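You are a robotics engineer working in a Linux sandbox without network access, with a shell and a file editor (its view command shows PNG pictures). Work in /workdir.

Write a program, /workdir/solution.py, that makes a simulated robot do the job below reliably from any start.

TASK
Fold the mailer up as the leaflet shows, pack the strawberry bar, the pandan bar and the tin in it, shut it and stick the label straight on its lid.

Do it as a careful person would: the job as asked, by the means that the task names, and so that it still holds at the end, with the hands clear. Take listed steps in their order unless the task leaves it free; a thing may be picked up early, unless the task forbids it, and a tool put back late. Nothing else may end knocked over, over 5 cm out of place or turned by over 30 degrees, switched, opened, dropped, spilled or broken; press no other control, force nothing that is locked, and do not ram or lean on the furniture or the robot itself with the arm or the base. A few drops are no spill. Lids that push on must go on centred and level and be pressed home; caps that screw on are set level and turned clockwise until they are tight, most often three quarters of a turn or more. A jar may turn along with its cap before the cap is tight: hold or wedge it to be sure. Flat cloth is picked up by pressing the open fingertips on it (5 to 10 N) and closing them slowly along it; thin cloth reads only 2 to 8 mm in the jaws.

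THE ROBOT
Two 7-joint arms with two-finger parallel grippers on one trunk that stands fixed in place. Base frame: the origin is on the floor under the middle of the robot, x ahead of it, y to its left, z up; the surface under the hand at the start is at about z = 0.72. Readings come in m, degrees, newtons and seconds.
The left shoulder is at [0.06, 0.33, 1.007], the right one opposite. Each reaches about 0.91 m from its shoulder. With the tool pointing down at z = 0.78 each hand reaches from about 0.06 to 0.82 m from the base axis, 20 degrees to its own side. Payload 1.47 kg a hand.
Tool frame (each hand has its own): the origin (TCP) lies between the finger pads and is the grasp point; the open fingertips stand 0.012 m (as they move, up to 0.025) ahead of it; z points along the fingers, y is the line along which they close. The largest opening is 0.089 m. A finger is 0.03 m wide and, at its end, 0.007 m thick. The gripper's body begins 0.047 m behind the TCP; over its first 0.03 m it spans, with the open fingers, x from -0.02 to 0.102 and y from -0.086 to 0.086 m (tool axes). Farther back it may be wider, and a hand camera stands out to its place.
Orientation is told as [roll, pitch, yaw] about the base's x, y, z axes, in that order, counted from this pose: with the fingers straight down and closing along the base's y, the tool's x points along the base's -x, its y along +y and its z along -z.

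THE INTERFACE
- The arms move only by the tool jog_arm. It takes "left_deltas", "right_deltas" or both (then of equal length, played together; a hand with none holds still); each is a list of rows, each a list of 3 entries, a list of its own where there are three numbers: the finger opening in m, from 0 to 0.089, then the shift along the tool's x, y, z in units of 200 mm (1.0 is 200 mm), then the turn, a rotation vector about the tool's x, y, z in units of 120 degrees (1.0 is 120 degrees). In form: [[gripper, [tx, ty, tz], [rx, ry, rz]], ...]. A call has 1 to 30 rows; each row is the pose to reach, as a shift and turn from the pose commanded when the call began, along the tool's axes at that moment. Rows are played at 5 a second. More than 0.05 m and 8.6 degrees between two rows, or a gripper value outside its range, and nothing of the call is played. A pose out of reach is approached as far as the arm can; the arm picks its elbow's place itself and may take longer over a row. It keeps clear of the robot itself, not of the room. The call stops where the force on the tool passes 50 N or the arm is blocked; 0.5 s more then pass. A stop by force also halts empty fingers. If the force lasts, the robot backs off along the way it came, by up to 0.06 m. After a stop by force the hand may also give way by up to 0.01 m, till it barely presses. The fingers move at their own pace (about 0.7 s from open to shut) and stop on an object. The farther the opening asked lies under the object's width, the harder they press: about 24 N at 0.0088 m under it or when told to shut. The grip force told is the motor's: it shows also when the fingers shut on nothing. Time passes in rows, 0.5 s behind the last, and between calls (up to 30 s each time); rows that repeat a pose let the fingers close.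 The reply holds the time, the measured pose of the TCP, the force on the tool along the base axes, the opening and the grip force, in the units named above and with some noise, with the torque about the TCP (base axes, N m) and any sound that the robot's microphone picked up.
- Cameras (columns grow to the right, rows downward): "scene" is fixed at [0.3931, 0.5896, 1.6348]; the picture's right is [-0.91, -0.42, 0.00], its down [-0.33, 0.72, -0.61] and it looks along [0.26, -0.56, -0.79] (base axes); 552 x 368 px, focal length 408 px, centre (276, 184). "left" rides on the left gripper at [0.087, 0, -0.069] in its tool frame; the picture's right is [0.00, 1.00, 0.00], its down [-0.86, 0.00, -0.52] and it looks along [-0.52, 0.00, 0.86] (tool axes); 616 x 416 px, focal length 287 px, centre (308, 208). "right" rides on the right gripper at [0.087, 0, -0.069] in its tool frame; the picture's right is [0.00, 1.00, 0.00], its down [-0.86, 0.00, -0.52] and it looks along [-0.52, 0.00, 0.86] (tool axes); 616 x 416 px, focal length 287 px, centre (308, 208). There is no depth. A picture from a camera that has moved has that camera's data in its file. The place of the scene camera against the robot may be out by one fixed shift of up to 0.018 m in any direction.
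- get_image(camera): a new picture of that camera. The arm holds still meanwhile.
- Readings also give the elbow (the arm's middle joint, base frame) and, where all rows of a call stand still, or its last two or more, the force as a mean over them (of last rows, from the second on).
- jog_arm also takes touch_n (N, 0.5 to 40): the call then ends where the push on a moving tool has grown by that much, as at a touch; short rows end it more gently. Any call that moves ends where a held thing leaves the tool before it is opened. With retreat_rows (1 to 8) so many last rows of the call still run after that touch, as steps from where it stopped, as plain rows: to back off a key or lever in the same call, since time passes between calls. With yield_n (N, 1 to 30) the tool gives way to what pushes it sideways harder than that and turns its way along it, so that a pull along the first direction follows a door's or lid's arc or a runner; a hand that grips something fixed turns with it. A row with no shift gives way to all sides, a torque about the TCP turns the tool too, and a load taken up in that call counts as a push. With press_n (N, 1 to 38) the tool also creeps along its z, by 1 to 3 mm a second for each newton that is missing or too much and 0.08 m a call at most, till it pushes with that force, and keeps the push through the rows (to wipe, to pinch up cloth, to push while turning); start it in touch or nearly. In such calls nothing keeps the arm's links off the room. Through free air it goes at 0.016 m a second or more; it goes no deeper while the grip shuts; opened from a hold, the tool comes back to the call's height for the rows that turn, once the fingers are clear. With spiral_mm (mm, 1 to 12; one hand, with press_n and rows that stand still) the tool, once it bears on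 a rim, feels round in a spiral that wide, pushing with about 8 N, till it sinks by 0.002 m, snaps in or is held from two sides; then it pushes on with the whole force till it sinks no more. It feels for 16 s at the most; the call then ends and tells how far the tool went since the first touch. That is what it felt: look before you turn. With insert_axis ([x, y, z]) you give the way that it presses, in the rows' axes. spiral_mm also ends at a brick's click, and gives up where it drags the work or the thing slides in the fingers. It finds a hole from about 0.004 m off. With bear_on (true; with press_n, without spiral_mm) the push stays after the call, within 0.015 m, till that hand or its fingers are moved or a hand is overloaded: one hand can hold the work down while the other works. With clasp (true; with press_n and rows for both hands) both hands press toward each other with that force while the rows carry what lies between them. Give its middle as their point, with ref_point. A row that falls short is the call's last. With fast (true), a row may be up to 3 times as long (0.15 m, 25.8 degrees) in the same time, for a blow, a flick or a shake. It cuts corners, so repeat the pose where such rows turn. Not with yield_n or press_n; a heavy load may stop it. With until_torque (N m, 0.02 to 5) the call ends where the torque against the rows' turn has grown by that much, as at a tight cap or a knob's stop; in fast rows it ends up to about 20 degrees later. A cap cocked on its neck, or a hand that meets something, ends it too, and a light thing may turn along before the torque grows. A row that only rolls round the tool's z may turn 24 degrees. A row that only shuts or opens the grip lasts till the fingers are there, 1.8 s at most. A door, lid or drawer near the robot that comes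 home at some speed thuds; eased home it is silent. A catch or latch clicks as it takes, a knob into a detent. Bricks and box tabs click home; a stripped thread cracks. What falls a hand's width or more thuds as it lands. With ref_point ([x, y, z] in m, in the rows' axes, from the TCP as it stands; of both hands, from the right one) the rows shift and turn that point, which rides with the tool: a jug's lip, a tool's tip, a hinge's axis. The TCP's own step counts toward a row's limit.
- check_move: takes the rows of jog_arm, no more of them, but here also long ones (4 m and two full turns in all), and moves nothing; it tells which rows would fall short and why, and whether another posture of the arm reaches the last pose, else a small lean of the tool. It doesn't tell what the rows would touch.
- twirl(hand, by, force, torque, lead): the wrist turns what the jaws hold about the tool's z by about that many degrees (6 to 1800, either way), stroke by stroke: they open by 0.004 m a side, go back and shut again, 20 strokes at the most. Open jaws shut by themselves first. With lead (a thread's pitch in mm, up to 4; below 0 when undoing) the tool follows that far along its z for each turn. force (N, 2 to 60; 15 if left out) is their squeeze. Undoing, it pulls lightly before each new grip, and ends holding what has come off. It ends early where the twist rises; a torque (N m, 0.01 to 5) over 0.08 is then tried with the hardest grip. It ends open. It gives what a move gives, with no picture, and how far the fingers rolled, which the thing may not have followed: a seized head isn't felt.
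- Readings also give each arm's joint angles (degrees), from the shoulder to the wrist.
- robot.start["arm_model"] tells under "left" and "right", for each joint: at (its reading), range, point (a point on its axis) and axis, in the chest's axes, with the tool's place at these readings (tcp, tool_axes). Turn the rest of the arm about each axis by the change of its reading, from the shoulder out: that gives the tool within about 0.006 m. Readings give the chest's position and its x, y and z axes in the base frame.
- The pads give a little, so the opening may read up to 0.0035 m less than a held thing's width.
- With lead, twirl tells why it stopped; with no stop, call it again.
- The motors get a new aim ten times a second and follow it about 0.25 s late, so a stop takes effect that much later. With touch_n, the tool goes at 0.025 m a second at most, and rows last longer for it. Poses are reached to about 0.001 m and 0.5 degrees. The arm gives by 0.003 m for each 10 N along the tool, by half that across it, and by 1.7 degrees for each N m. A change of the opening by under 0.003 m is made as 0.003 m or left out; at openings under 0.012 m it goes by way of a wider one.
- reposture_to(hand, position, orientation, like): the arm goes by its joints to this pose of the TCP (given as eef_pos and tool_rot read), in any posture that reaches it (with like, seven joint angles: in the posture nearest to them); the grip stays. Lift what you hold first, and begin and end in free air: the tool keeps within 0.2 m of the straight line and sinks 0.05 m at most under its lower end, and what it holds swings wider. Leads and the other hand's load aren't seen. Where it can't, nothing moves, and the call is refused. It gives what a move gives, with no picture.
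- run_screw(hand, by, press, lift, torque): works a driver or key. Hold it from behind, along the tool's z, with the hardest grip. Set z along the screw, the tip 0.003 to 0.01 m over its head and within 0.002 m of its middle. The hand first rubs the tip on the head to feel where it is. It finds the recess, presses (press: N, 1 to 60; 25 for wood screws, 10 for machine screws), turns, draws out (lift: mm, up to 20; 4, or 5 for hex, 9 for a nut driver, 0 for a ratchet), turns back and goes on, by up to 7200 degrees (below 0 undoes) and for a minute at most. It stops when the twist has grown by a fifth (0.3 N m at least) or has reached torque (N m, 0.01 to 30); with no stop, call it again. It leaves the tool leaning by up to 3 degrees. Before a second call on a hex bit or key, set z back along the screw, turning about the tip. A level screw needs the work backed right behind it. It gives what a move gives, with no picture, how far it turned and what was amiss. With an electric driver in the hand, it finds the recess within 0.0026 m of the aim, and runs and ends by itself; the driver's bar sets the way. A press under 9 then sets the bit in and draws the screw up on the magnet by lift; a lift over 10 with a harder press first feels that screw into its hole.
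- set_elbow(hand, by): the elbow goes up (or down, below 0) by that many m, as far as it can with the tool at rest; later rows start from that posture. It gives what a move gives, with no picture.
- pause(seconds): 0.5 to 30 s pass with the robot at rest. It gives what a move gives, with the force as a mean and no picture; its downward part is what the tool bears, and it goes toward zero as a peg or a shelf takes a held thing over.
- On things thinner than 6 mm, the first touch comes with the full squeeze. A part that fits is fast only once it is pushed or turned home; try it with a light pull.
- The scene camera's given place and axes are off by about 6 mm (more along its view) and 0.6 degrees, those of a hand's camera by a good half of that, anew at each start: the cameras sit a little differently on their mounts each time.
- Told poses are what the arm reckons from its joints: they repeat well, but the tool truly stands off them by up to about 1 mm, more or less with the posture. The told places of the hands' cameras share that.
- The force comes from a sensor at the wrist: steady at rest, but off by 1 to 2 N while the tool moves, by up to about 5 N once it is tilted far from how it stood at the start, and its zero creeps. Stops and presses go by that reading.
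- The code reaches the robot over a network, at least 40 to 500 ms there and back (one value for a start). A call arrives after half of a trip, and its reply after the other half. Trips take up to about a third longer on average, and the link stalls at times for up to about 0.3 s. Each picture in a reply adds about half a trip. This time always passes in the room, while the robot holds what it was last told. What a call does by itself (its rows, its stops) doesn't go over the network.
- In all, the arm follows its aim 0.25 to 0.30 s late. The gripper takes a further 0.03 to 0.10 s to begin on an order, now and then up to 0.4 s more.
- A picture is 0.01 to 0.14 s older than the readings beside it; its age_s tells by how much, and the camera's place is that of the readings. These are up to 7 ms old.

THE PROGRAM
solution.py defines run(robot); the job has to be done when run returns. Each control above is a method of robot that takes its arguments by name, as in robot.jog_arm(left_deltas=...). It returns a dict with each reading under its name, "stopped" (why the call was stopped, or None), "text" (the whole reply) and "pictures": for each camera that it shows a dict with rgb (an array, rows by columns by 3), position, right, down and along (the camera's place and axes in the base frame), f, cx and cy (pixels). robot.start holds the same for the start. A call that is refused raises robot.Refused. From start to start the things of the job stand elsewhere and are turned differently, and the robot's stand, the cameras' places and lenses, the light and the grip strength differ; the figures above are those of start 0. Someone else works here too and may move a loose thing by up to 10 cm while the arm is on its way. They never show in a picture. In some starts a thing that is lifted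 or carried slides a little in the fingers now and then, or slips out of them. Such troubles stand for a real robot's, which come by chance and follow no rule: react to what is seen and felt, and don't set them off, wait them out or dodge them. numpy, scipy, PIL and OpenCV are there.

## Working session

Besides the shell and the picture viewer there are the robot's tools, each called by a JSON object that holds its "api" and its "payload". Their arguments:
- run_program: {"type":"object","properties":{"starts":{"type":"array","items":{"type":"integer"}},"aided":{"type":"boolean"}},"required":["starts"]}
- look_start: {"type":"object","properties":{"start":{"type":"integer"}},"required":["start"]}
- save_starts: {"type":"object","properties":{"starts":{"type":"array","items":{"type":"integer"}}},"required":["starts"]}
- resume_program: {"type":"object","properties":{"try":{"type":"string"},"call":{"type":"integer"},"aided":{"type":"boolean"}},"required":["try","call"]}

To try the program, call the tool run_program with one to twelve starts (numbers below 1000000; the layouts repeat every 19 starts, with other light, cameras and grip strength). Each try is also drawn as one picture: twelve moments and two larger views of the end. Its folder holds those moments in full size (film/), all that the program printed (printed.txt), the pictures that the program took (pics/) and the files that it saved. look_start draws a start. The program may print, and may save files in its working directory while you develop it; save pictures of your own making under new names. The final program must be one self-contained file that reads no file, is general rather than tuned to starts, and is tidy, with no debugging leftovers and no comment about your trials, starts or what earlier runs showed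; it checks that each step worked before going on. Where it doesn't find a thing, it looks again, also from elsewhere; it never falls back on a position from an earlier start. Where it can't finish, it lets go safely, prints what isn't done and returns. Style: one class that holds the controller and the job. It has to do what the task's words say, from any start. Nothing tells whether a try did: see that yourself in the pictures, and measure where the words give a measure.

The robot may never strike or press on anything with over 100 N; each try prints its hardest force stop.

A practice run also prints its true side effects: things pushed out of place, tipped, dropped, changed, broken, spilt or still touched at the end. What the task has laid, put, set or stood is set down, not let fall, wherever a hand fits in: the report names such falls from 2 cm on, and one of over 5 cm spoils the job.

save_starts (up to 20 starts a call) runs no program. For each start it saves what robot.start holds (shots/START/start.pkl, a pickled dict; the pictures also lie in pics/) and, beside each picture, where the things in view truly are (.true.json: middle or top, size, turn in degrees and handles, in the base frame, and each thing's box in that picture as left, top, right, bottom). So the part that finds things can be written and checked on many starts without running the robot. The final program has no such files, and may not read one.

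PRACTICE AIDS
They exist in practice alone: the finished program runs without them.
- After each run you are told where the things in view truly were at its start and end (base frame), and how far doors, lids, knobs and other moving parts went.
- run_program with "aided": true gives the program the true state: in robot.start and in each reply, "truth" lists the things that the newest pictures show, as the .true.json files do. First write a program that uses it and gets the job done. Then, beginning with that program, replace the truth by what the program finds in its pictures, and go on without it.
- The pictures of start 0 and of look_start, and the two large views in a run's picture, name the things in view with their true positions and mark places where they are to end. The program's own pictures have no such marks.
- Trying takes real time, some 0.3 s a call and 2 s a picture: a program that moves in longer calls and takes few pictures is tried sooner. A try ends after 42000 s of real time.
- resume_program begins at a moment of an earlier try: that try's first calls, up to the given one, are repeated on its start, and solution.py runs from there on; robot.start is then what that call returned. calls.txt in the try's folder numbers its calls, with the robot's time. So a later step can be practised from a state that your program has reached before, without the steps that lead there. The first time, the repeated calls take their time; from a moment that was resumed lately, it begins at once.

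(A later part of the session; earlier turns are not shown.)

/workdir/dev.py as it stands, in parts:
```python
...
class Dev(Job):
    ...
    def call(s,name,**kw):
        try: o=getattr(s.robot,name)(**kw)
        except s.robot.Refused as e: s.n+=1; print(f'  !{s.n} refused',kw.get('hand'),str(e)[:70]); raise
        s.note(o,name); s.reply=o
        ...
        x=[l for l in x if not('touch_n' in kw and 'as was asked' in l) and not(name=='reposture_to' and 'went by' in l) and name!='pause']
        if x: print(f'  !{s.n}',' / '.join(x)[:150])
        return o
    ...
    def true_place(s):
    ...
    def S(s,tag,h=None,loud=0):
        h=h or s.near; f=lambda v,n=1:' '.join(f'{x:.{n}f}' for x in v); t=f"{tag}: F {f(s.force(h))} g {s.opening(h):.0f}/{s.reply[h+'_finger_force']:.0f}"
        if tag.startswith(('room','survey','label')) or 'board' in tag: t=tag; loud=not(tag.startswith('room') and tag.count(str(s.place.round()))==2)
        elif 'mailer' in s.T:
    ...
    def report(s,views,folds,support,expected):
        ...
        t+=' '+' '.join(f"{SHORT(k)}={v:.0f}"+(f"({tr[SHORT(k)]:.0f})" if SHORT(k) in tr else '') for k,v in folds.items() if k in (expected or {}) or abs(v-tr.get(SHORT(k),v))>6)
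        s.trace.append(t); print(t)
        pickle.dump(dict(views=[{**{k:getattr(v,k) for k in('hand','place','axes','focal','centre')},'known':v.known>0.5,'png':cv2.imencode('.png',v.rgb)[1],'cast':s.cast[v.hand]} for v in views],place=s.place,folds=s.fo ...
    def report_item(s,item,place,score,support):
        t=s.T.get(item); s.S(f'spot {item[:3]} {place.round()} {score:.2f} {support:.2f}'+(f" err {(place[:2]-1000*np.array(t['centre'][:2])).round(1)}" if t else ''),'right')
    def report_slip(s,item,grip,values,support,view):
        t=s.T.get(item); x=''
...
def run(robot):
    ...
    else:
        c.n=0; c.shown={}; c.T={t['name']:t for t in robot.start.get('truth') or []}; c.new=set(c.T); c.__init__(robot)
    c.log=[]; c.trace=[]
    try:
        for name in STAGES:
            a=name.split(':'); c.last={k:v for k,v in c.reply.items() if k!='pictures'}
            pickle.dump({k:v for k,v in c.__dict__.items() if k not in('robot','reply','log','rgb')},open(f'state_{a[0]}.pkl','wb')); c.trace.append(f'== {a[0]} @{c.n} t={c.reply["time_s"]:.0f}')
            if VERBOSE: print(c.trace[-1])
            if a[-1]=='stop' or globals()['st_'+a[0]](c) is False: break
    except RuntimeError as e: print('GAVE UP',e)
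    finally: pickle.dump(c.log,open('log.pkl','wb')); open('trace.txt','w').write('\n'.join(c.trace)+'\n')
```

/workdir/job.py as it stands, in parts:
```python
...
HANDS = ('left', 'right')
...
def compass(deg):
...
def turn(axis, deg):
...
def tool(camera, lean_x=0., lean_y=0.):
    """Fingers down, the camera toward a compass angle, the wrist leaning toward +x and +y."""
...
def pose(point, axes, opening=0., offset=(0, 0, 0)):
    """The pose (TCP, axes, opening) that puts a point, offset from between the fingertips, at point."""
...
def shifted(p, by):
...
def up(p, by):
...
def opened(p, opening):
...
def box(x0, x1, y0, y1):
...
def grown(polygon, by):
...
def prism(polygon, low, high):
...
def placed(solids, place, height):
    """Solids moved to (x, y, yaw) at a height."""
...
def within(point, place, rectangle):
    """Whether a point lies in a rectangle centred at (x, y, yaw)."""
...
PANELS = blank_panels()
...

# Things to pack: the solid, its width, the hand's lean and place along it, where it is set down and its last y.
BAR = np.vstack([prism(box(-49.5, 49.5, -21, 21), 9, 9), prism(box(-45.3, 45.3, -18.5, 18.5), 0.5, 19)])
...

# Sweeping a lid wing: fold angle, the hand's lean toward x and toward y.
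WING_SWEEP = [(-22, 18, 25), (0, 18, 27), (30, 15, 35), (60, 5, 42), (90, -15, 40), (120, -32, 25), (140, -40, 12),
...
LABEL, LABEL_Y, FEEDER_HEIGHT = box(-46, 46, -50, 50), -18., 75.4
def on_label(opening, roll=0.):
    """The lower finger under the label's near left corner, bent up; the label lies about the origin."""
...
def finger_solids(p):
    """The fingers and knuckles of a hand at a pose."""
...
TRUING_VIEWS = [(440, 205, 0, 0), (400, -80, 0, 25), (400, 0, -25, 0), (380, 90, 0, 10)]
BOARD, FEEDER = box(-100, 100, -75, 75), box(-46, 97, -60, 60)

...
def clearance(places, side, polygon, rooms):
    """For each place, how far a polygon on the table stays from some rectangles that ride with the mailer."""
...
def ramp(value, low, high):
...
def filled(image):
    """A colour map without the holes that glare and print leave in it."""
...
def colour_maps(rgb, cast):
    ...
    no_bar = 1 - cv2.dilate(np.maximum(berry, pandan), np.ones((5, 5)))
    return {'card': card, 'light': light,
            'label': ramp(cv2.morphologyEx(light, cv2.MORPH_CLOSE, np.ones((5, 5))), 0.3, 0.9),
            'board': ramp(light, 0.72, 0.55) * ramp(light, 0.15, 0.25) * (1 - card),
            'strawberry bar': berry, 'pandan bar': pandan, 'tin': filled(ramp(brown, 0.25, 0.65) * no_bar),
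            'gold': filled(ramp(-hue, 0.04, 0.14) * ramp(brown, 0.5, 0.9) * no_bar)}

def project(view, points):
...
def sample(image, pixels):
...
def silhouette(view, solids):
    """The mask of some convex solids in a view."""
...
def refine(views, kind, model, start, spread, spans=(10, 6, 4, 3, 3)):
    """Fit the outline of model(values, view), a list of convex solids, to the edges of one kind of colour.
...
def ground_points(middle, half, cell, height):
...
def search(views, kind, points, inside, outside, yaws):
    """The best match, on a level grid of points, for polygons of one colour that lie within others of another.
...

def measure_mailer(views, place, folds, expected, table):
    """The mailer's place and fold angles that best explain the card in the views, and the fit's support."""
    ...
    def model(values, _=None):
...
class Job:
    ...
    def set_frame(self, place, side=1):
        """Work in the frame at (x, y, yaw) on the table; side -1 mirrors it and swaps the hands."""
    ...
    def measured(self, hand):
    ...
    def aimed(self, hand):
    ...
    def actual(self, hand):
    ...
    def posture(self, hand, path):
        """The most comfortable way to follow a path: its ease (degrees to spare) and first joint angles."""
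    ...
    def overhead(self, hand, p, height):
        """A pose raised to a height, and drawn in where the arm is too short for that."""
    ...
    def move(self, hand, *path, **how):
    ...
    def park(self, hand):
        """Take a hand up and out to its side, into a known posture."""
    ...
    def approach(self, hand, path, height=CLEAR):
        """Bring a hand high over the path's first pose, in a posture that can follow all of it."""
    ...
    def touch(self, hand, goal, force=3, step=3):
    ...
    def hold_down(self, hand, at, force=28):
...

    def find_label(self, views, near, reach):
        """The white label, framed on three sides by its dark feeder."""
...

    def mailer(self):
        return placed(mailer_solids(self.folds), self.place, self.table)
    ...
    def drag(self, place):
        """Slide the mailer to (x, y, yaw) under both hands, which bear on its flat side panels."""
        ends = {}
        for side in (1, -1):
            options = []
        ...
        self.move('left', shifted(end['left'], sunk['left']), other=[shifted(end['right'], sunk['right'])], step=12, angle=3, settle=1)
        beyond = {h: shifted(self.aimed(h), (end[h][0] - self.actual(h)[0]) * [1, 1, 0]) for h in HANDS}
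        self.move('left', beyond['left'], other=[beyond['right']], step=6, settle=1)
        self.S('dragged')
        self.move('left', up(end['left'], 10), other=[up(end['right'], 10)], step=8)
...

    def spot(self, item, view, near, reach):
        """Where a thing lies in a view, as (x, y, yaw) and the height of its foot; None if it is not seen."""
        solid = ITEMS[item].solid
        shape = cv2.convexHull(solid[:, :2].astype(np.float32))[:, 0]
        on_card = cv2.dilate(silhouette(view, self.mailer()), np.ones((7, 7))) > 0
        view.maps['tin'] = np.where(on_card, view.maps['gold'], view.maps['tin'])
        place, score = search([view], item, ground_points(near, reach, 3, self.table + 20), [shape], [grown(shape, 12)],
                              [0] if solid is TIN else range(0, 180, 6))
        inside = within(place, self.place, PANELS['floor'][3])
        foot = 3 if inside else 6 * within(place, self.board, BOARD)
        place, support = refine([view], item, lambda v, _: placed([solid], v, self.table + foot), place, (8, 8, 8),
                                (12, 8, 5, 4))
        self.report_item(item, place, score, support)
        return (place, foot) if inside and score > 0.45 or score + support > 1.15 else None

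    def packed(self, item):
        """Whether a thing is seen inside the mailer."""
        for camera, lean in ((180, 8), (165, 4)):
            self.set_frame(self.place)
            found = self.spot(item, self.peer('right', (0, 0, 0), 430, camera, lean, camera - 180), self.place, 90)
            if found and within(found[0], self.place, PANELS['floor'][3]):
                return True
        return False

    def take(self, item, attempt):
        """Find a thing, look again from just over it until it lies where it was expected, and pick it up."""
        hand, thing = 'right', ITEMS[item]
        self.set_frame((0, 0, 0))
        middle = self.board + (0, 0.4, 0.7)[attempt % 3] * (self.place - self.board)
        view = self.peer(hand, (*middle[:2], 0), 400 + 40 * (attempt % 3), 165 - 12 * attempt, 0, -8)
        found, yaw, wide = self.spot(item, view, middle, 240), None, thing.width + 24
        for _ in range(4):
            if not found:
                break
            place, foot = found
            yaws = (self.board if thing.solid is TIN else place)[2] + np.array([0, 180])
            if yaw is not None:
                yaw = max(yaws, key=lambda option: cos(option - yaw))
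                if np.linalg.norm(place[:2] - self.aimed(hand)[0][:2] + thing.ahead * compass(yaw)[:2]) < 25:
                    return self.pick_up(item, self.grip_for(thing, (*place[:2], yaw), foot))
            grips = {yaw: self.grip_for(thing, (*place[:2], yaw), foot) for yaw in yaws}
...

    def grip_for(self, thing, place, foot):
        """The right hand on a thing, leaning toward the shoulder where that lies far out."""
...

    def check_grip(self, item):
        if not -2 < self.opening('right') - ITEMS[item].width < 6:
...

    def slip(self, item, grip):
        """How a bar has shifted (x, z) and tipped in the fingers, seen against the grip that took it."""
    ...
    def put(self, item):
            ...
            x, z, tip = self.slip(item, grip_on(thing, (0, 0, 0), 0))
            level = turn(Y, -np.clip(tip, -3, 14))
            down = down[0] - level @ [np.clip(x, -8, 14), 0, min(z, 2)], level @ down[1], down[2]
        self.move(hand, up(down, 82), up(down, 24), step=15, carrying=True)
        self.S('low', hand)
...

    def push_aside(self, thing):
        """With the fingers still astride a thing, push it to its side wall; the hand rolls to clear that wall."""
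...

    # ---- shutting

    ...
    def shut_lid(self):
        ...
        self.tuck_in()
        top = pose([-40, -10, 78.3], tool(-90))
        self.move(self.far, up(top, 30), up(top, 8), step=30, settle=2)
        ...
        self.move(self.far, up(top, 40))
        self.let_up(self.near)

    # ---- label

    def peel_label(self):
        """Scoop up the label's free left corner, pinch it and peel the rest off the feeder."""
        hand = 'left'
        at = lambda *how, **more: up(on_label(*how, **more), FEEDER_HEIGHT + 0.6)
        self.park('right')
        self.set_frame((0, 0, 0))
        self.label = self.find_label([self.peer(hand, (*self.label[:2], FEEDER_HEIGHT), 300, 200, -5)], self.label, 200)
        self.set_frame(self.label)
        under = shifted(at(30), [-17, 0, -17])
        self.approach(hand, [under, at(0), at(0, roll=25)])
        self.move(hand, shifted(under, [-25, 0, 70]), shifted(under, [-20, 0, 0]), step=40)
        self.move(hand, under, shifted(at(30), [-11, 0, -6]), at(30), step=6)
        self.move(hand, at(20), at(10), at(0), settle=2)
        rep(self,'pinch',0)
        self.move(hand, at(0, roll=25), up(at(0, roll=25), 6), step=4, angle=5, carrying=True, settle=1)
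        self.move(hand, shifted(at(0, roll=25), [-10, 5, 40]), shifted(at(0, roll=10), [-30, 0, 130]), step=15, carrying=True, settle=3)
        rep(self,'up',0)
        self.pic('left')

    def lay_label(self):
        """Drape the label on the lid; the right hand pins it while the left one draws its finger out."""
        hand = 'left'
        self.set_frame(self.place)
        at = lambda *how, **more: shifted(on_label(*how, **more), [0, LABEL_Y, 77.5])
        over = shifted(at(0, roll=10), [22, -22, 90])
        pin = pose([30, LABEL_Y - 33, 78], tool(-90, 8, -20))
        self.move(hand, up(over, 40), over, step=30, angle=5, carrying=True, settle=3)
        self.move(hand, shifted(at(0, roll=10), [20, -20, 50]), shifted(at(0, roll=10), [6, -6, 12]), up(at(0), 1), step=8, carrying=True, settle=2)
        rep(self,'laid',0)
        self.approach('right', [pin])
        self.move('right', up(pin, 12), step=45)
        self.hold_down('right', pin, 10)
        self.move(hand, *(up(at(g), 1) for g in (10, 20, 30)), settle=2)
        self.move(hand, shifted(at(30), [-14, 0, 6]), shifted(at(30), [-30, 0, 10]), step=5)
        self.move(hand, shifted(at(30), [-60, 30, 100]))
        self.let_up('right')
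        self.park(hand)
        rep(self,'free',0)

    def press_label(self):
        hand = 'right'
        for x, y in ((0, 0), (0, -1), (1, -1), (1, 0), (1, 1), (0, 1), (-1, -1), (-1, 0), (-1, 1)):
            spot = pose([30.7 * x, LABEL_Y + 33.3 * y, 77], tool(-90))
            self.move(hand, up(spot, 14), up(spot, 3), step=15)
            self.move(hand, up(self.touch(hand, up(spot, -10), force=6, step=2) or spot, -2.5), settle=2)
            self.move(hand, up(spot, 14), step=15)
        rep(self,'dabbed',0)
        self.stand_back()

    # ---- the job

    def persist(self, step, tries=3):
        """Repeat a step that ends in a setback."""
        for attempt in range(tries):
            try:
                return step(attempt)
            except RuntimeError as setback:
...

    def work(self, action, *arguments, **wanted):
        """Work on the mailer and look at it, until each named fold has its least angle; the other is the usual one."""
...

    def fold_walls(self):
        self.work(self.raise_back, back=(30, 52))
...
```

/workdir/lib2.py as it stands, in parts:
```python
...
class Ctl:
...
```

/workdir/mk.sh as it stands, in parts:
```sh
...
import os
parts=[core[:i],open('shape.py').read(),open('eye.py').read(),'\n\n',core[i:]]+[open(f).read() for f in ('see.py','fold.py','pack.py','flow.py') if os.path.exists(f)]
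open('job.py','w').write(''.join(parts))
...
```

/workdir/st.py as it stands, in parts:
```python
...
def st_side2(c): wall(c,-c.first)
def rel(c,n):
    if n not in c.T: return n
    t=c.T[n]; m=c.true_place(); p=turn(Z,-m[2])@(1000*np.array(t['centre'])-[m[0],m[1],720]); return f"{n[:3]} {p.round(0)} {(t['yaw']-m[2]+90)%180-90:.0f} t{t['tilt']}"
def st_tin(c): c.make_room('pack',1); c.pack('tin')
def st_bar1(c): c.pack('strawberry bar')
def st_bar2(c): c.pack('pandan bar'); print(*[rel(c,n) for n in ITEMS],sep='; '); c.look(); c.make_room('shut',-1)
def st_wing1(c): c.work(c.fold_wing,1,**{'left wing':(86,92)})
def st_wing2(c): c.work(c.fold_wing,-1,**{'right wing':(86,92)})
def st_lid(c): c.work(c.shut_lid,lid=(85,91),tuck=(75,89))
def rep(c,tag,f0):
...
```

View /workdir/v/a.png

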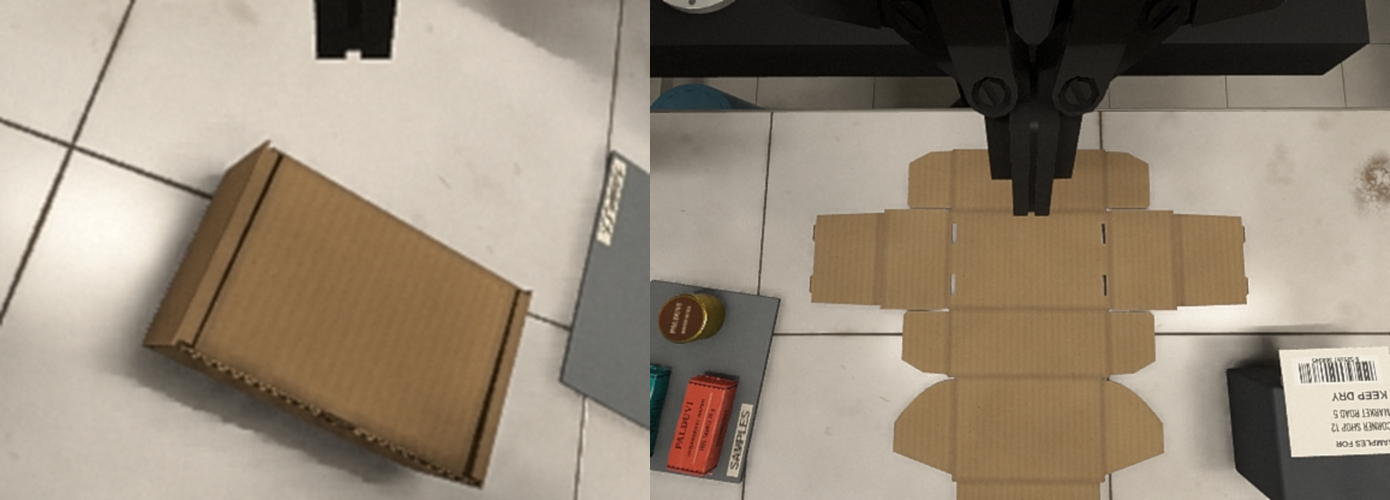

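```bash
cd /workdir && for r in $(ls -d runs/00[1-6]*); do echo $r $(ls $r/pics | grep png | tr '\n' ' ' | cut -c1-200) $(ls $r | tr '\n' ' '); done; python3 - <<'E'
from PIL import Image
Image.open('/workdir/runs/070_start46/film/'+sorted(__import__('os').listdir('/workdir/runs/070_start46/film'))[0]).crop((0,90,300,330)).resize((1200,960),Image.LANCZOS).save('/workdir/v/a.png')
E
```

```text
runs/002_start0 000_left.png 000_right.png 000_scene.png 002_left.png 004_left.png 007_left.png 009_left.png 012_left.png 013_scene.png calls.txt film film.png pics printed.txt solution.py
runs/003_start8 000_left.png 000_right.png 000_scene.png 005_left.png 007_left.png 010_left.png 012_left.png 013_scene.png 018_left.png 020_left.png 022_left.png 025_left.png calls.txt film film.png pics printed.txt solution.py
runs/004_start8 000_left.png 000_right.png 000_scene.png 010_left.png 011_right.png 020_left.png calls.txt film film.png pics printed.txt solution.py
runs/005_start8 000_left.png 000_right.png 000_scene.png 003_left.png 004_right.png 017_left.png calls.txt film film.png pics printed.txt solution.py
runs/006_start8 000_left.png 000_right.png 000_scene.png 003_left.png 004_right.png 014_left.png calls.txt film film.png pics printed.txt solution.py
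```

```bash
cd /workdir && python3 up.py v/a.png 0.6 4 0 runs/002_start0/pics/0{02,04,07,09}_left.png runs/003_start8/pics/0{05,07,18,22}_left.png
```

```text
(no output)
```

View /workdir/v/a.png

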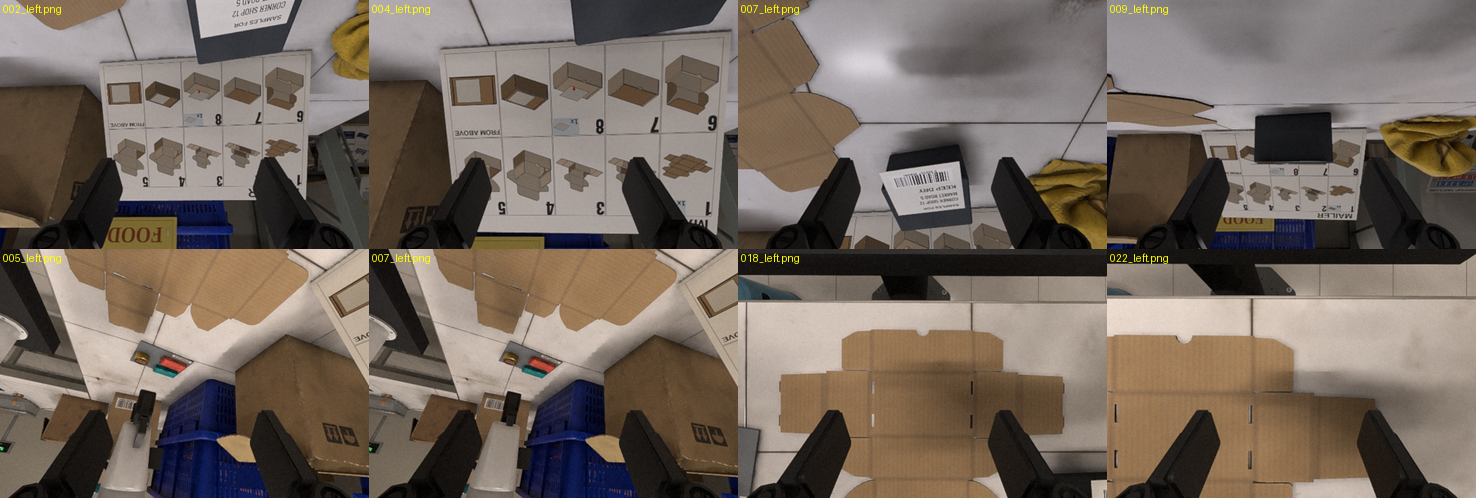

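```bash
cd /workdir && python3 - <<'E'
from PIL import Image
a=Image.open('runs/002_start0/pics/004_left.png').rotate(180).crop((10,150,510,350)).resize((1500,600),Image.LANCZOS); a.save('v/a.png')
E
```

```text
(no output)
```

View /workdir/v/a.png

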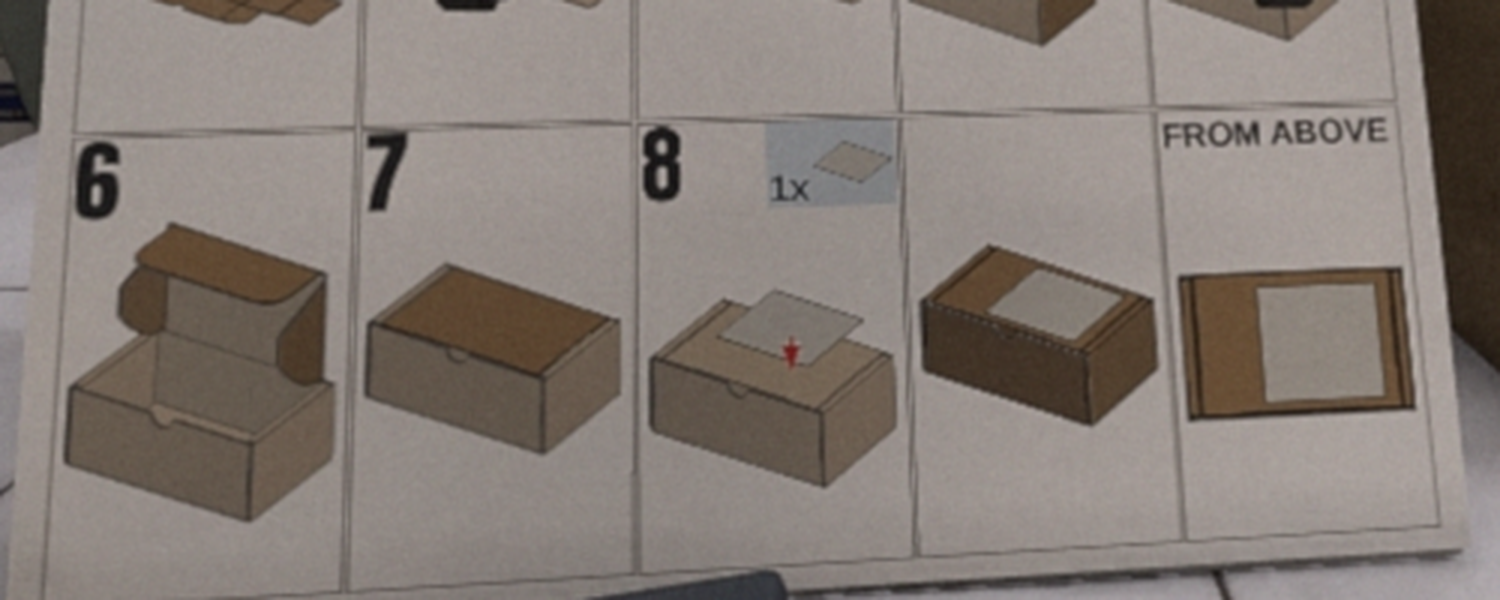

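```bash
cd /workdir && cat > sub.py <<'E'
def sub(f,a,b,n=1):
    s=open(f).read(); assert s.count(a)>=1,(f,a); assert n==0 or s.count(a)==n,(f,a,s.count(a)); open(f,'w').write(s.replace(a,b))
def cut(f,a,b,new):
    s=open(f).read(); i=s.index(a); j=s.index(b,i) if b else len(s); open(f,'w').write(s[:i]+new+s[j:])
E
python3 - <<'E'
exec(open('sub.py').read())
cut('shape.py','# Things to pack','# Sweeping a lid wing','''# Things to pack: the solid, its width, the fingertips' place along it and over its foot, the place where it is
# set down in the mailer and the y that it is pushed on to.
BAR = np.vstack([prism(box(-49.5, 49.5, -21, 21), 9, 9), prism(box(-45.3, 45.3, -18.5, 18.5), 0.5, 19)])
TIN = prism([26 * compass(angle)[:2] for angle in range(0, 360, 15)], 0, 25)
ITEMS = {'strawberry bar': SimpleNamespace(solid=BAR, width=42, ahead=-20, above=4.8, x=2, y=8, last=52),
         'pandan bar': SimpleNamespace(solid=BAR, width=42, ahead=-20, above=4.8, x=2, y=-8, last=-52),
         'tin': SimpleNamespace(solid=TIN, width=52, ahead=0, above=10, x=-17, y=0, last=0)}


def grip_on(thing, place, foot):
    """The hand on a thing that lies at (x, y, yaw) and at the height foot."""
    point = [place[0], place[1], foot + thing.above] + thing.ahead * compass(place[2])
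    return pose(point, turn(Z, place[2]) @ tool(180, -3), thing.width)


''')
sub('eye.py',''', 'tin': filled(ramp(brown, 0.25, 0.65) * no_bar),
            'gold': filled(ramp(-hue, 0.04, 0.14) * ramp(brown, 0.5, 0.9) * no_bar)}''',''', 'tin': filled(ramp(brown, 0.25, 0.65) * no_bar)}''')
sub('eye.py',"{'card': card, 'light': light,","{'card': card, 'no card': 1 - card, 'light': light,")
sub('eye.py','''def measure_mailer(''','''def ring_score(view, points, radius):
    """For each point of a level millimetre grid, the share of a circle round it that runs along an edge."""
    image = cv2.GaussianBlur(np.log(sample(view.maps['light'], project(view, points)) + 0.08), (0, 0), 0.8)
    down, across = np.gradient(image)
    edge = (across + 1j * down) ** 2 / (across ** 2 + down ** 2 + 1e-3)
    steps = np.arange(-radius - 5, radius + 6)
    offset = steps + 1j * steps[:, None]
    kernel = np.exp(2j * np.angle(offset) - ((np.abs(offset) - radius) / 2) ** 2)
    return sum(cv2.filter2D(part(edge), -1, part(kernel)) for part in (np.real, np.imag)) / np.abs(kernel).sum()


def measure_mailer(''')
sub('see.py','''        beyond = {h: shifted(self.aimed(h), (end[h][0] - self.actual(h)[0]) * [1, 1, 0]) for h in HANDS}
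        self.move('left', beyond['left'], other=[beyond['right']], step=6, settle=1)
''','')
sub('see.py','''        ends = {}
''','''        ends, place = {}, place + CREEP * (place - self.place)
''')
sub('shape.py',"BOARD, FEEDER = ","# The share of a drag that is lost as the fingers creep over the card.\nCREEP = 0.18\nBOARD, FEEDER = ")
cut('see.py',"    def find_label(","    def mailer(",'''    def find_label(self, views, near, reach, kind='label', frame=(box(-22, 95, -59, 59), LABEL)):
        """The white label, framed by its dark feeder or by other polygons."""
        height = self.table + FEEDER_HEIGHT
        place, score = search(views, kind, ground_points(near, reach, 4, height), [LABEL], frame, range(-44, 45, 4))
        place, support = refine(views, kind, lambda v, _: placed([prism(LABEL, 0, 0.2)], v, height), place, (5, 5, 8),
                                (6, 4, 3, 3))
        self.report_label(place, score, support)
        if score < 0.5:
            raise RuntimeError('the label is not where it should be')
        return place

''')
cut('pack.py',"    def spot(","    def grip_for(",'''    def spot(self, item, view, near, reach):
        """Where a thing lies in a view, as (x, y, yaw) and the height of its foot; None if it is not seen."""
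        solid = ITEMS[item].solid
        shape = cv2.convexHull(solid[:, :2].astype(np.float32))[:, 0]
        view.maps['tin'] *= 1 - silhouette(view, self.mailer())
        place, score = search([view], item, ground_points(near, reach, 3, self.table + 20), [shape], [grown(shape, 12)],
                              [0] if solid is TIN else range(0, 180, 6))
        inside = within(place, self.place, PANELS['floor'][3])
        foot = 3 if inside else 6 * within(place, self.board, BOARD)
        place, support = refine([view], item, lambda v, _: placed([solid], v, self.table + foot), place, (8, 8, 8),
                                (12, 8, 5, 4))
        self.report_item(item, place, score, support)
        return (place, foot) if inside and score > 0.4 or score + support > 1.15 else None

    def packed(self, item):
        """Whether a thing is seen inside the mailer; the tin, as brown as the card, is told by its rim."""
        for camera, lean in ((180, 8), (165, 4), (195, 14)):
            self.set_frame(self.place)
            view = self.peer('right', (0, 0, 0), 430, camera, lean, camera - 180)
            if item == 'tin':
                points = ground_points(self.place, 110, 1, self.table + 28)
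                score = ring_score(view, points, 25)
                self.S(f'ring {score[45:-45, 45:-45].max():.2f}')
                if score[45:-45, 45:-45].max() > 0.47:
                    return True
            elif (found := self.spot(item, view, self.place, 90)) and found[1] == 3:
                return True
        return False

    def take(self, item, attempt):
        """Find a thing, look again from just over it until it lies where it was expected, and pick it up."""
        hand, thing = 'right', ITEMS[item]
        self.set_frame((0, 0, 0))
        middle = self.board + (0, 0.4, 0.7)[attempt % 3] * (self.place - self.board)
        view = self.peer(hand, (*middle[:2], 0), 400 + 40 * (attempt % 3), 165 - 12 * attempt, 0, -8)
        found, grip = self.spot(item, view, middle, 240), None
        for _ in range(5):
            if not found:
                break
            place, foot = found
            yaws = self.board[2] + np.arange(0, 360, 90) if thing.solid is TIN else place[2] + np.array([0, 180])
            grips = [self.grip_for(thing, (*place[:2], yaw), foot) for yaw in yaws]
            for option in grips:
                if grip and np.linalg.norm(option[0] - grip[0]) < 15 and option[1][:, 0] @ grip[1][:, 0] > 0.95:
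                    self.pick_up(item, option)
                    return option
            grip = min(grips, key=self.awkwardness)
            self.approach(hand, [grip], 290)
            self.move(hand, opened(up(grip, 70), thing.width + 24), step=35)
            found = self.spot(item, self.snap(hand), place, 150)
        raise RuntimeError(f'the {item} is not in sight')

    def awkwardness(self, grip):
        """How ill a grip suits the right arm's joints, and its camera by the mailer and the table's cluttered back."""
        camera = grip[0] + grip[1] @ [112, 0, -90]
        ease = self.posture('right', [self.overhead('right', grip, 290), grip])[0]
        room = clearance(self.place[None], 1, [camera], [(-60, 80, -150, 150)])[0]
        return max(camera[0] - self.edge - 400, 0) + 3 * max(30 - room, 0) + 3 * max(8 - ease, 0) - 0.3 * ease

''')
cut('pack.py',"    def check_grip(","    def slip(",'''    def holds(self, item):
        return -2 < self.opening('right') - ITEMS[item].width < 6

    def check_grip(self, item):
        if not self.holds(item):
            raise RuntimeError(f'the {item} is not in the hand')

''')
cut('pack.py',"            level = turn(Y, -np.clip(tip","        self.move(hand, up(down, 82)",'''            if max(abs(x), abs(z), abs(tip)) > 14:
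                raise RuntimeError(f'the {item} has slid in the fingers')
            level = turn(Y, -max(tip, -3))
            down = down[0] - level @ [x, 0, min(z, 2)], level @ down[1], down[2]
''')
cut('pack.py',"    def push_aside(","    # ---- shutting",'''    def push_aside(self, bar):
        """With the fingers still astride a bar, push it to its side wall; the hand rolls to clear that wall."""
        way, opening = np.sign(bar.last - bar.y), bar.width + 6
        path = [pose([bar.x - 4, bar.y + part * (bar.last - bar.y) - way * (bar.width / 2 + 2 * (part == 0)), 13],
                     tool(180, -7, -way * 30 * part ** 0.7), opening, (0, -way * opening / 2, 0))
                for part in np.linspace(0, 1, 7)]
        self.move('right', *path, step=8, angle=5, settle=2)
        self.S('pushed', 'right')
        self.move('right', shifted(path[-1], [0, -2 * way, 3]))

    def put_back(self, grip):
        """Set the held thing down again where it was taken."""
        hand, held = 'right', opened(grip, grip[2] - 3)
        self.set_frame((0, 0, 0))
        self.approach(hand, [held])
        self.move(hand, up(held, 40), step=30)
        self.move(hand, opened(self.touch(hand, up(held, -4), force=5) or held, grip[2] + 20), settle=2)

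    def pack(self, item, attempt):
        self.park('left')
        if attempt > 0 and self.packed(item):
            return
        grip = self.take(item, attempt)
        try:
            self.put(item)
        except RuntimeError:
            if self.holds(item) and self.aim['right'][2] < grip[2]:
                self.put_back(grip)
            raise
        if not self.packed(item):
            self.look()
            raise RuntimeError(f'the {item} is not in the mailer')

''')
cut('pack.py',"        top = pose([-40, -10, 78.3]","    # ---- label",'''        self.let_up(self.near)

    def press_lid(self):
        """Press the lid home, and feel that it has come down level with the walls."""
        self.set_frame(self.place, -1)
        hand, top = self.far, pose([-40, -10, 77], tool(-90))
        self.approach(hand, [top])
        self.move(hand, up(top, 30), step=45, settle=2)
        for force in (10, 18, 26):
            self.touch(hand, up(top, -8), force=force, step=3)
            height = self.actual(hand)[0][2] - top[0][2]
            self.S(f'pressed {height:.1f}', hand)
            self.move(hand, up(top, 30))
            if height < 0:
                return
        raise RuntimeError('the lid does not go down')

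''')
cut('pack.py',"        rep(self,'up',0)",None,'''        rep(self,'up',0)

    def label_error(self):
        """How the label lies on the lid against its mark: the shift and the turn that would put it there."""
        self.set_frame(self.place)
        view = self.peer('right', (0, LABEL_Y, 77), 300, -90, 8, -20)
        view.known *= 1 - cv2.dilate(silhouette(view, finger_solids(self.measured('left'))), np.ones((19, 19)))
        seen = self.find_label([view], self.place, 60, 'no card', [grown(LABEL, 8)])
        return LABEL_Y * Y - self.axes.T @ ((seen - self.place) * [1, 1, 0]), self.place[2] - seen[2]

    def lay_label(self):
        """Drape the label on the lid, and lay it anew where it has come to lie off its mark."""
        hand, shift, spin = 'left', LABEL_Y * Y, 0.

        def at(*how, by=(0, 0, 0), **more):
            tcp, axes, opening = shifted(on_label(*how, **more), by)
            return turn(Z, spin) @ tcp + shift + 77.5 * Z, turn(Z, spin) @ axes, opening

        self.set_frame(self.place)
        self.move(hand, at(0, roll=10, by=(22, -22, 130)), step=30, angle=5, carrying=True)
        for _ in range(3):
            self.move(hand, at(0, roll=10, by=(22, -22, 90)), step=15, carrying=True, settle=3)
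            self.move(hand, at(0, roll=10, by=(20, -20, 50)), at(0, roll=10, by=(6, -6, 12)), at(0, by=Z), step=8,
                      carrying=True, settle=2)
            rep(self,'laid',0)
            off, askew = self.label_error()
            if np.linalg.norm(off) < 6 and abs(askew) < 2.5:
                break
            shift, spin = LABEL_Y * Y + turn(Z, askew) @ (shift + off - LABEL_Y * Y), spin + askew
        self.leave_label()

    def leave_label(self):
        """The right hand pins the label while the left one draws its finger out from under it."""
        pin, held = pose([30, LABEL_Y - 33, 78], tool(-90, 8, -20)), self.aimed('left')
        self.move('right', up(pin, 12), step=45)
        self.hold_down('right', pin, 10)
        self.move('left', *(shifted(opened(held, g), g / 2 * held[1][:, 1]) for g in (10, 20, 30)), settle=2)
        held = self.aimed('left')
        self.move('left', shifted(held, [-14, 0, 5]), shifted(held, [-30, 0, 9]), step=5)
        self.move('left', shifted(held, [-60, 30, 100]))
        self.let_up('right')
        self.park('left')
        rep(self,'free',0)

    def press_label(self):
        hand = 'right'
        for x, y in ((0, 0), (0, -1), (1, -1), (1, 0), (1, 1), (0, 1), (-1, -1), (-1, 0), (-1, 1)):
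            spot = pose([30.7 * x, LABEL_Y + 33.3 * y, 77], tool(-90))
            self.move(hand, up(spot, 14), up(spot, 3), step=15)
            self.move(hand, up(self.touch(hand, up(spot, -10), force=6, step=2) or spot, -2.5), settle=2)
            self.move(hand, up(spot, 14), step=15)
        rep(self,'dabbed',0)
''')
cut('flow.py',"    def persist(",'    def work(','''    def persist(self, step, *arguments, tries=3):
        """Repeat a step that ends in a setback; it is told the number of its attempt."""
        for attempt in range(tries):
            try:
                return step(*arguments, attempt)
            except RuntimeError as setback:
                if attempt == tries - 1:
                    raise
                print(f'Trying again: {setback}.')
                self.withdraw()

''')
cut('flow.py',"    def fold_walls(",None,'''    def fold_back(self):
        self.work(self.raise_back, back=(27, 34))
        self.work(self.crease_back, back=(87, 95), lid=(-20, 0), tuck=(-60, 0),
                  **{f'{hand} back ear': (-90, -37) for hand in HANDS})

    def fold_front(self):
        self.work(self.raise_front, front=(28, 35))
        self.work(self.crease_front, front=(87, 93), **{f'{hand} front ear': (-90, -32) for hand in HANDS})

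    def fold_next_side(self):
        """Ears in and the wall rolled over them, on the open side that lies better."""
        side = min((s for s in (1, -1) if self.folds.get(HANDS[s < 0] + ' inner', 0) < 60),
                   key=lambda s: self.best_place('side', s)[1])
        name = HANDS[side < 0]
        self.work(self.fold_ears, side, **{f'{name} {end} ear': (60, 80) for end in ('back', 'front')})
        self.work(self.fold_side, side, **{f'{name} {part}': (75, 90) for part in ('outer', 'top', 'inner')})

    def pack_all(self):
        self.make_room('pack', 1)
        for item in ITEMS:
            self.persist(self.pack, item, tries=7)
        self.look()

    def shut(self):
        self.make_room('shut', -1)
        for side in (1, -1):
            self.work(self.fold_wing, side, **{HANDS[side < 0] + ' wing': (86, 92)})
        self.work(self.shut_lid, lid=(70, 90), tuck=(72, 89))
        self.press_lid()

    def fetch_label(self, _):
        self.peel_label()
        self.lay_label()

    def stick_label(self):
        self.persist(self.fetch_label)
        self.press_label()
        off, askew = self.label_error()
        if np.linalg.norm(off) > 12 or abs(askew) > 5:
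            raise RuntimeError('the label sticks askew')

    def steps(self):
        return {'find the blank': lambda: self.persist(self.survey), 'fold up the back wall': self.fold_back,
                'fold up the front wall': self.fold_front, 'lock one side wall': self.fold_next_side,
                'lock the other side wall': self.fold_next_side, 'pack the bars and the tin': self.pack_all,
                'shut the lid': self.shut, 'stick the label on straight': self.stick_label}

    def do(self):
        steps = self.steps()
        for done, step in enumerate(steps.values()):
            try:
                step()
            except (RuntimeError, self.robot.Refused) as trouble:
                print(f'Giving up: {trouble}. Not done: {", ".join(list(steps)[done:])}.')
                self.withdraw()
                break
        self.stand_back()
''')
open('st.py','w').write('''
def rel(c,n):
    if n not in c.T: return n
    t=c.T[n]; m=c.true_place(); p=turn(Z,-m[2])@(1000*np.array(t['centre'])-[m[0],m[1],720]); return f"{n[:3]} {p.round(0).astype(int)} {(t['yaw']-m[2]+90)%180-90:.0f} t{t['tilt']}"
def rep(c,tag,f0):
    t=c.T.get('label')
    if t: c.S(f"lab {tag} g {c.opening('left'):.1f} {rel(c,'label')}",None,tag=='dabbed')
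ALL='survey back front side side2 pack shut label'.split()
''')
cut('dev.py',"    c.log=[]; c.trace=[]",None,'''    c.log=[]; c.trace=[]
    def wrap(name,step):
        def go():
            c.last={k:v for k,v in c.reply.items() if k!='pictures'}
            pickle.dump({k:v for k,v in c.__dict__.items() if k not in('robot','reply','log','rgb','steps')},open(f'state_{name}.pkl','wb')); c.trace.append(f'== {name} @{c.n} t={c.reply["time_s"]:.0f}')
            if name=='shut' and 'mailer' in c.T: print(*[rel(c,n) for n in ITEMS],sep='; ')
            if name in STAGES: step()
        return go
    S={k:wrap(n,f) for n,(k,f) in zip(ALL,c.steps().items()) if n in STAGES or n+':stop' in STAGES}; c.steps=lambda:S
    try: c.do()
    finally: pickle.dump(c.log,open('log.pkl','wb')); open('trace.txt','w').write('\\n'.join(c.trace)+'\\n')
''')
sub('dev.py',"t=tag; loud=not(tag.startswith('room') and tag.count(str(s.place.round()))==2)","t=tag")
sub('dev.py',"s.trace.append(t); print(t)","""s.trace.append(t)
        if support<0.8 or any(folds[k]<v-8 for k,v in (expected or {}).items() if k!='lid') or 'mailer' in s.T and np.abs(s.place-s.true_place()).max()>3: print(t)""")
sub('dev.py',"    def report_slip(","""    def report_label(s,place,score,support):
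        t=s.T.get('label'); s.S(f'label {place.round(1)} {score:.2f} {support:.2f}'+(f" err {(place-[*(1000*np.array(t['centre'][:2])),t['yaw']+90]).round(1)}" if t else ''))
    def report_slip(""")
sub('dev.py',"        if x: print(f'  !{s.n}',' / '.join(x)[:150])","""        if x:
            s.trace.append(f'  !{s.n} '+' / '.join(x)[:200])
            if x!=['heard: click, click']: print(s.trace[-1][:130])""")
sub('dev.py',"s.n+=1; print(f'  !{s.n} refused'","print(f'  !{s.n} refused'")
E
./mk.sh "survey end"; cat > t27.py <<'E'
exec(open('/workdir/model.py').read())
exec(open('/workdir/job.py').read())
import pickle
class FakeRobot:
    def __init__(s,i): s.start=pickle.load(open(f'/workdir/shots/{i}/start.pkl','rb'))
J=Job(FakeRobot(8))
# the old and the new way of opening on the label
for g in (10,20,30):
    h=on_label(0); print((on_label(g)[0]-(h[0]+g/2*h[1][:,1])).round(1),end=' ')
print()
from collections import Counter
for i,T in layouts().items():
    m=T['mailer']; J.edge=[229,329,379][np.argmin(np.abs(np.array([229,329,379])+180-1000*m['centre'][0]))]
    J.board=np.array([*(np.mean([T[n]['centre'][:2] for n in ITEMS],0)*1000),T['pandan bar']['yaw']]); J.label=np.array([*(1000*np.array(T['label']['centre'][:2])),T['label']['yaw']+90])
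    J.folds={k:90 for k in PANELS if k not in('floor','lid','tuck') and 'wing' not in k}; J.place=np.array([max(450,J.edge+85),30.,0]); J.place=J.best_place('pack',1)[0]; out=[]
    for n,th in ITEMS.items():
        t=T[n]; p=1000*np.array(t['centre'][:2]); yaws=J.board[2]+np.arange(0,360,90) if n=='tin' else t['yaw']+np.array([0,180])
        G=[J.grip_for(th,(*p,y),6) for y in yaws]; a=[J.awkwardness(g) for g in G]; g=G[np.argmin(a)]; cam=g[0]+g[1]@[112,0,-90]
        out.append(f"{n[:3]} a{min(a):.0f} cam{np.degrees(np.arctan2(g[1][1,0],g[1][0,0])):.0f} x{cam[0]-J.edge:.0f} r{clearance(J.place[None],1,[cam],[(-60,80,-150,150)])[0]:.0f} e{J.posture('right',[J.overhead('right',g,290),g])[0]:.0f}")
    print(i,J.edge,J.place.round(),' | '.join(out))
E
python3 t27.py
```

```text
[-0.4  0.1  0.4] [-0.5  0.2  0.5] [-0.3  0.1  0.3] 
0 329 [450.  30.   0.] str a-12 cam-121 x270 r219 e40 | pan a-8 cam-118 x341 r259 e28 | tin a-12 cam62 x376 r175 e40
1 229 [450.  10.  -4.] str a-12 cam78 x345 r55 e40 | pan a-12 cam-99 x367 r288 e40 | tin a-12 cam81 x350 r137 e40
2 229 [450.  30.   0.] str a-2 cam94 x410 r109 e40 | pan a68 cam97 x476 r175 e27 | tin a5 cam-173 x350 r157 e6
3 229 [450.  30.   0.] str a-2 cam176 x162 r231 e8 | pan a16 cam179 x164 r165 e3 | tin a-6 cam-91 x406 r329 e40
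4 229 [450.  30.   0.] str a-12 cam-100 x280 r279 e40 | pan a-12 cam83 x394 r93 e40 | tin a-12 cam83 x337 r138 e40
5 229 [414. -14.  -8.] str a-7 cam180 x319 r67 e25 | pan a-4 cam-177 x321 r81 e15 | tin a-12 cam93 x344 r80 e40
6 229 [450.  30.   0.] str a-11 cam-88 x232 r302 e36 | pan a-12 cam-85 x313 r296 e40 | tin a-12 cam5 x387 r260 e40
7 229 [390.  10. -20.] str a-12 cam83 x379 r175 e40 | pan a-12 cam86 x298 r96 e40 | tin a-12 cam86 x345 r112 e40
8 229 [450.  30.   0.] str a-3 cam170 x226 r142 e11 | pan a-3 cam173 x214 r222 e11 | tin a-12 cam-7 x367 r199 e40
9 229 [450. -26.  -8.] str a-12 cam94 x388 r88 e40 | pan a47 cam97 x455 r154 e27 | tin a-1 cam-173 x327 r108 e8
10 329 [450.  30.   0.] str a-12 cam76 x343 r142 e40 | pan a-8 cam-101 x356 r173 e27 | tin a-12 cam79 x345 r144 e40
11 229 [390.  46. -20.] str a-12 cam98 x274 r61 e40 | pan a-12 cam101 x340 r119 e40 | tin a-12 cam-79 x369 r271 e40
12 229 [426.  10. -12.] str a-12 cam76 x381 r107 e40 | pan a-12 cam-101 x394 r178 e40 | tin a-12 cam79 x382 r135 e40
13 229 [366. -14. -12.] str a-12 cam87 x315 r78 e40 | pan a-12 cam90 x382 r143 e40 | tin a-12 cam90 x341 r130 e40
14 329 [450.  30.   0.] str a-10 cam-85 x359 r158 e34 | pan a-9 cam98 x391 r190 e29 | tin a-8 cam98 x379 r178 e27
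15 229 [450.  30.   0.] str a-12 cam-136 x206 r366 e40 | pan a-12 cam47 x345 r118 e40 | tin a-12 cam137 x268 r87 e40
16 379 [464.  30.   0.] str a-9 cam-91 x320 r216 e30 | pan a-9 cam92 x377 r212 e29 | tin a-8 cam-88 x362 r304 e27
17 329 [450.  30.   0.] str a-12 cam-74 x317 r322 e40 | pan a-12 cam109 x304 r103 e40 | tin a-12 cam-71 x384 r393 e40
18 229 [450.  46.  -4.] str a-12 cam81 x394 r109 e40 | pan a-12 cam84 x313 r75 e40 | tin a-12 cam84 x362 r71 e40
```

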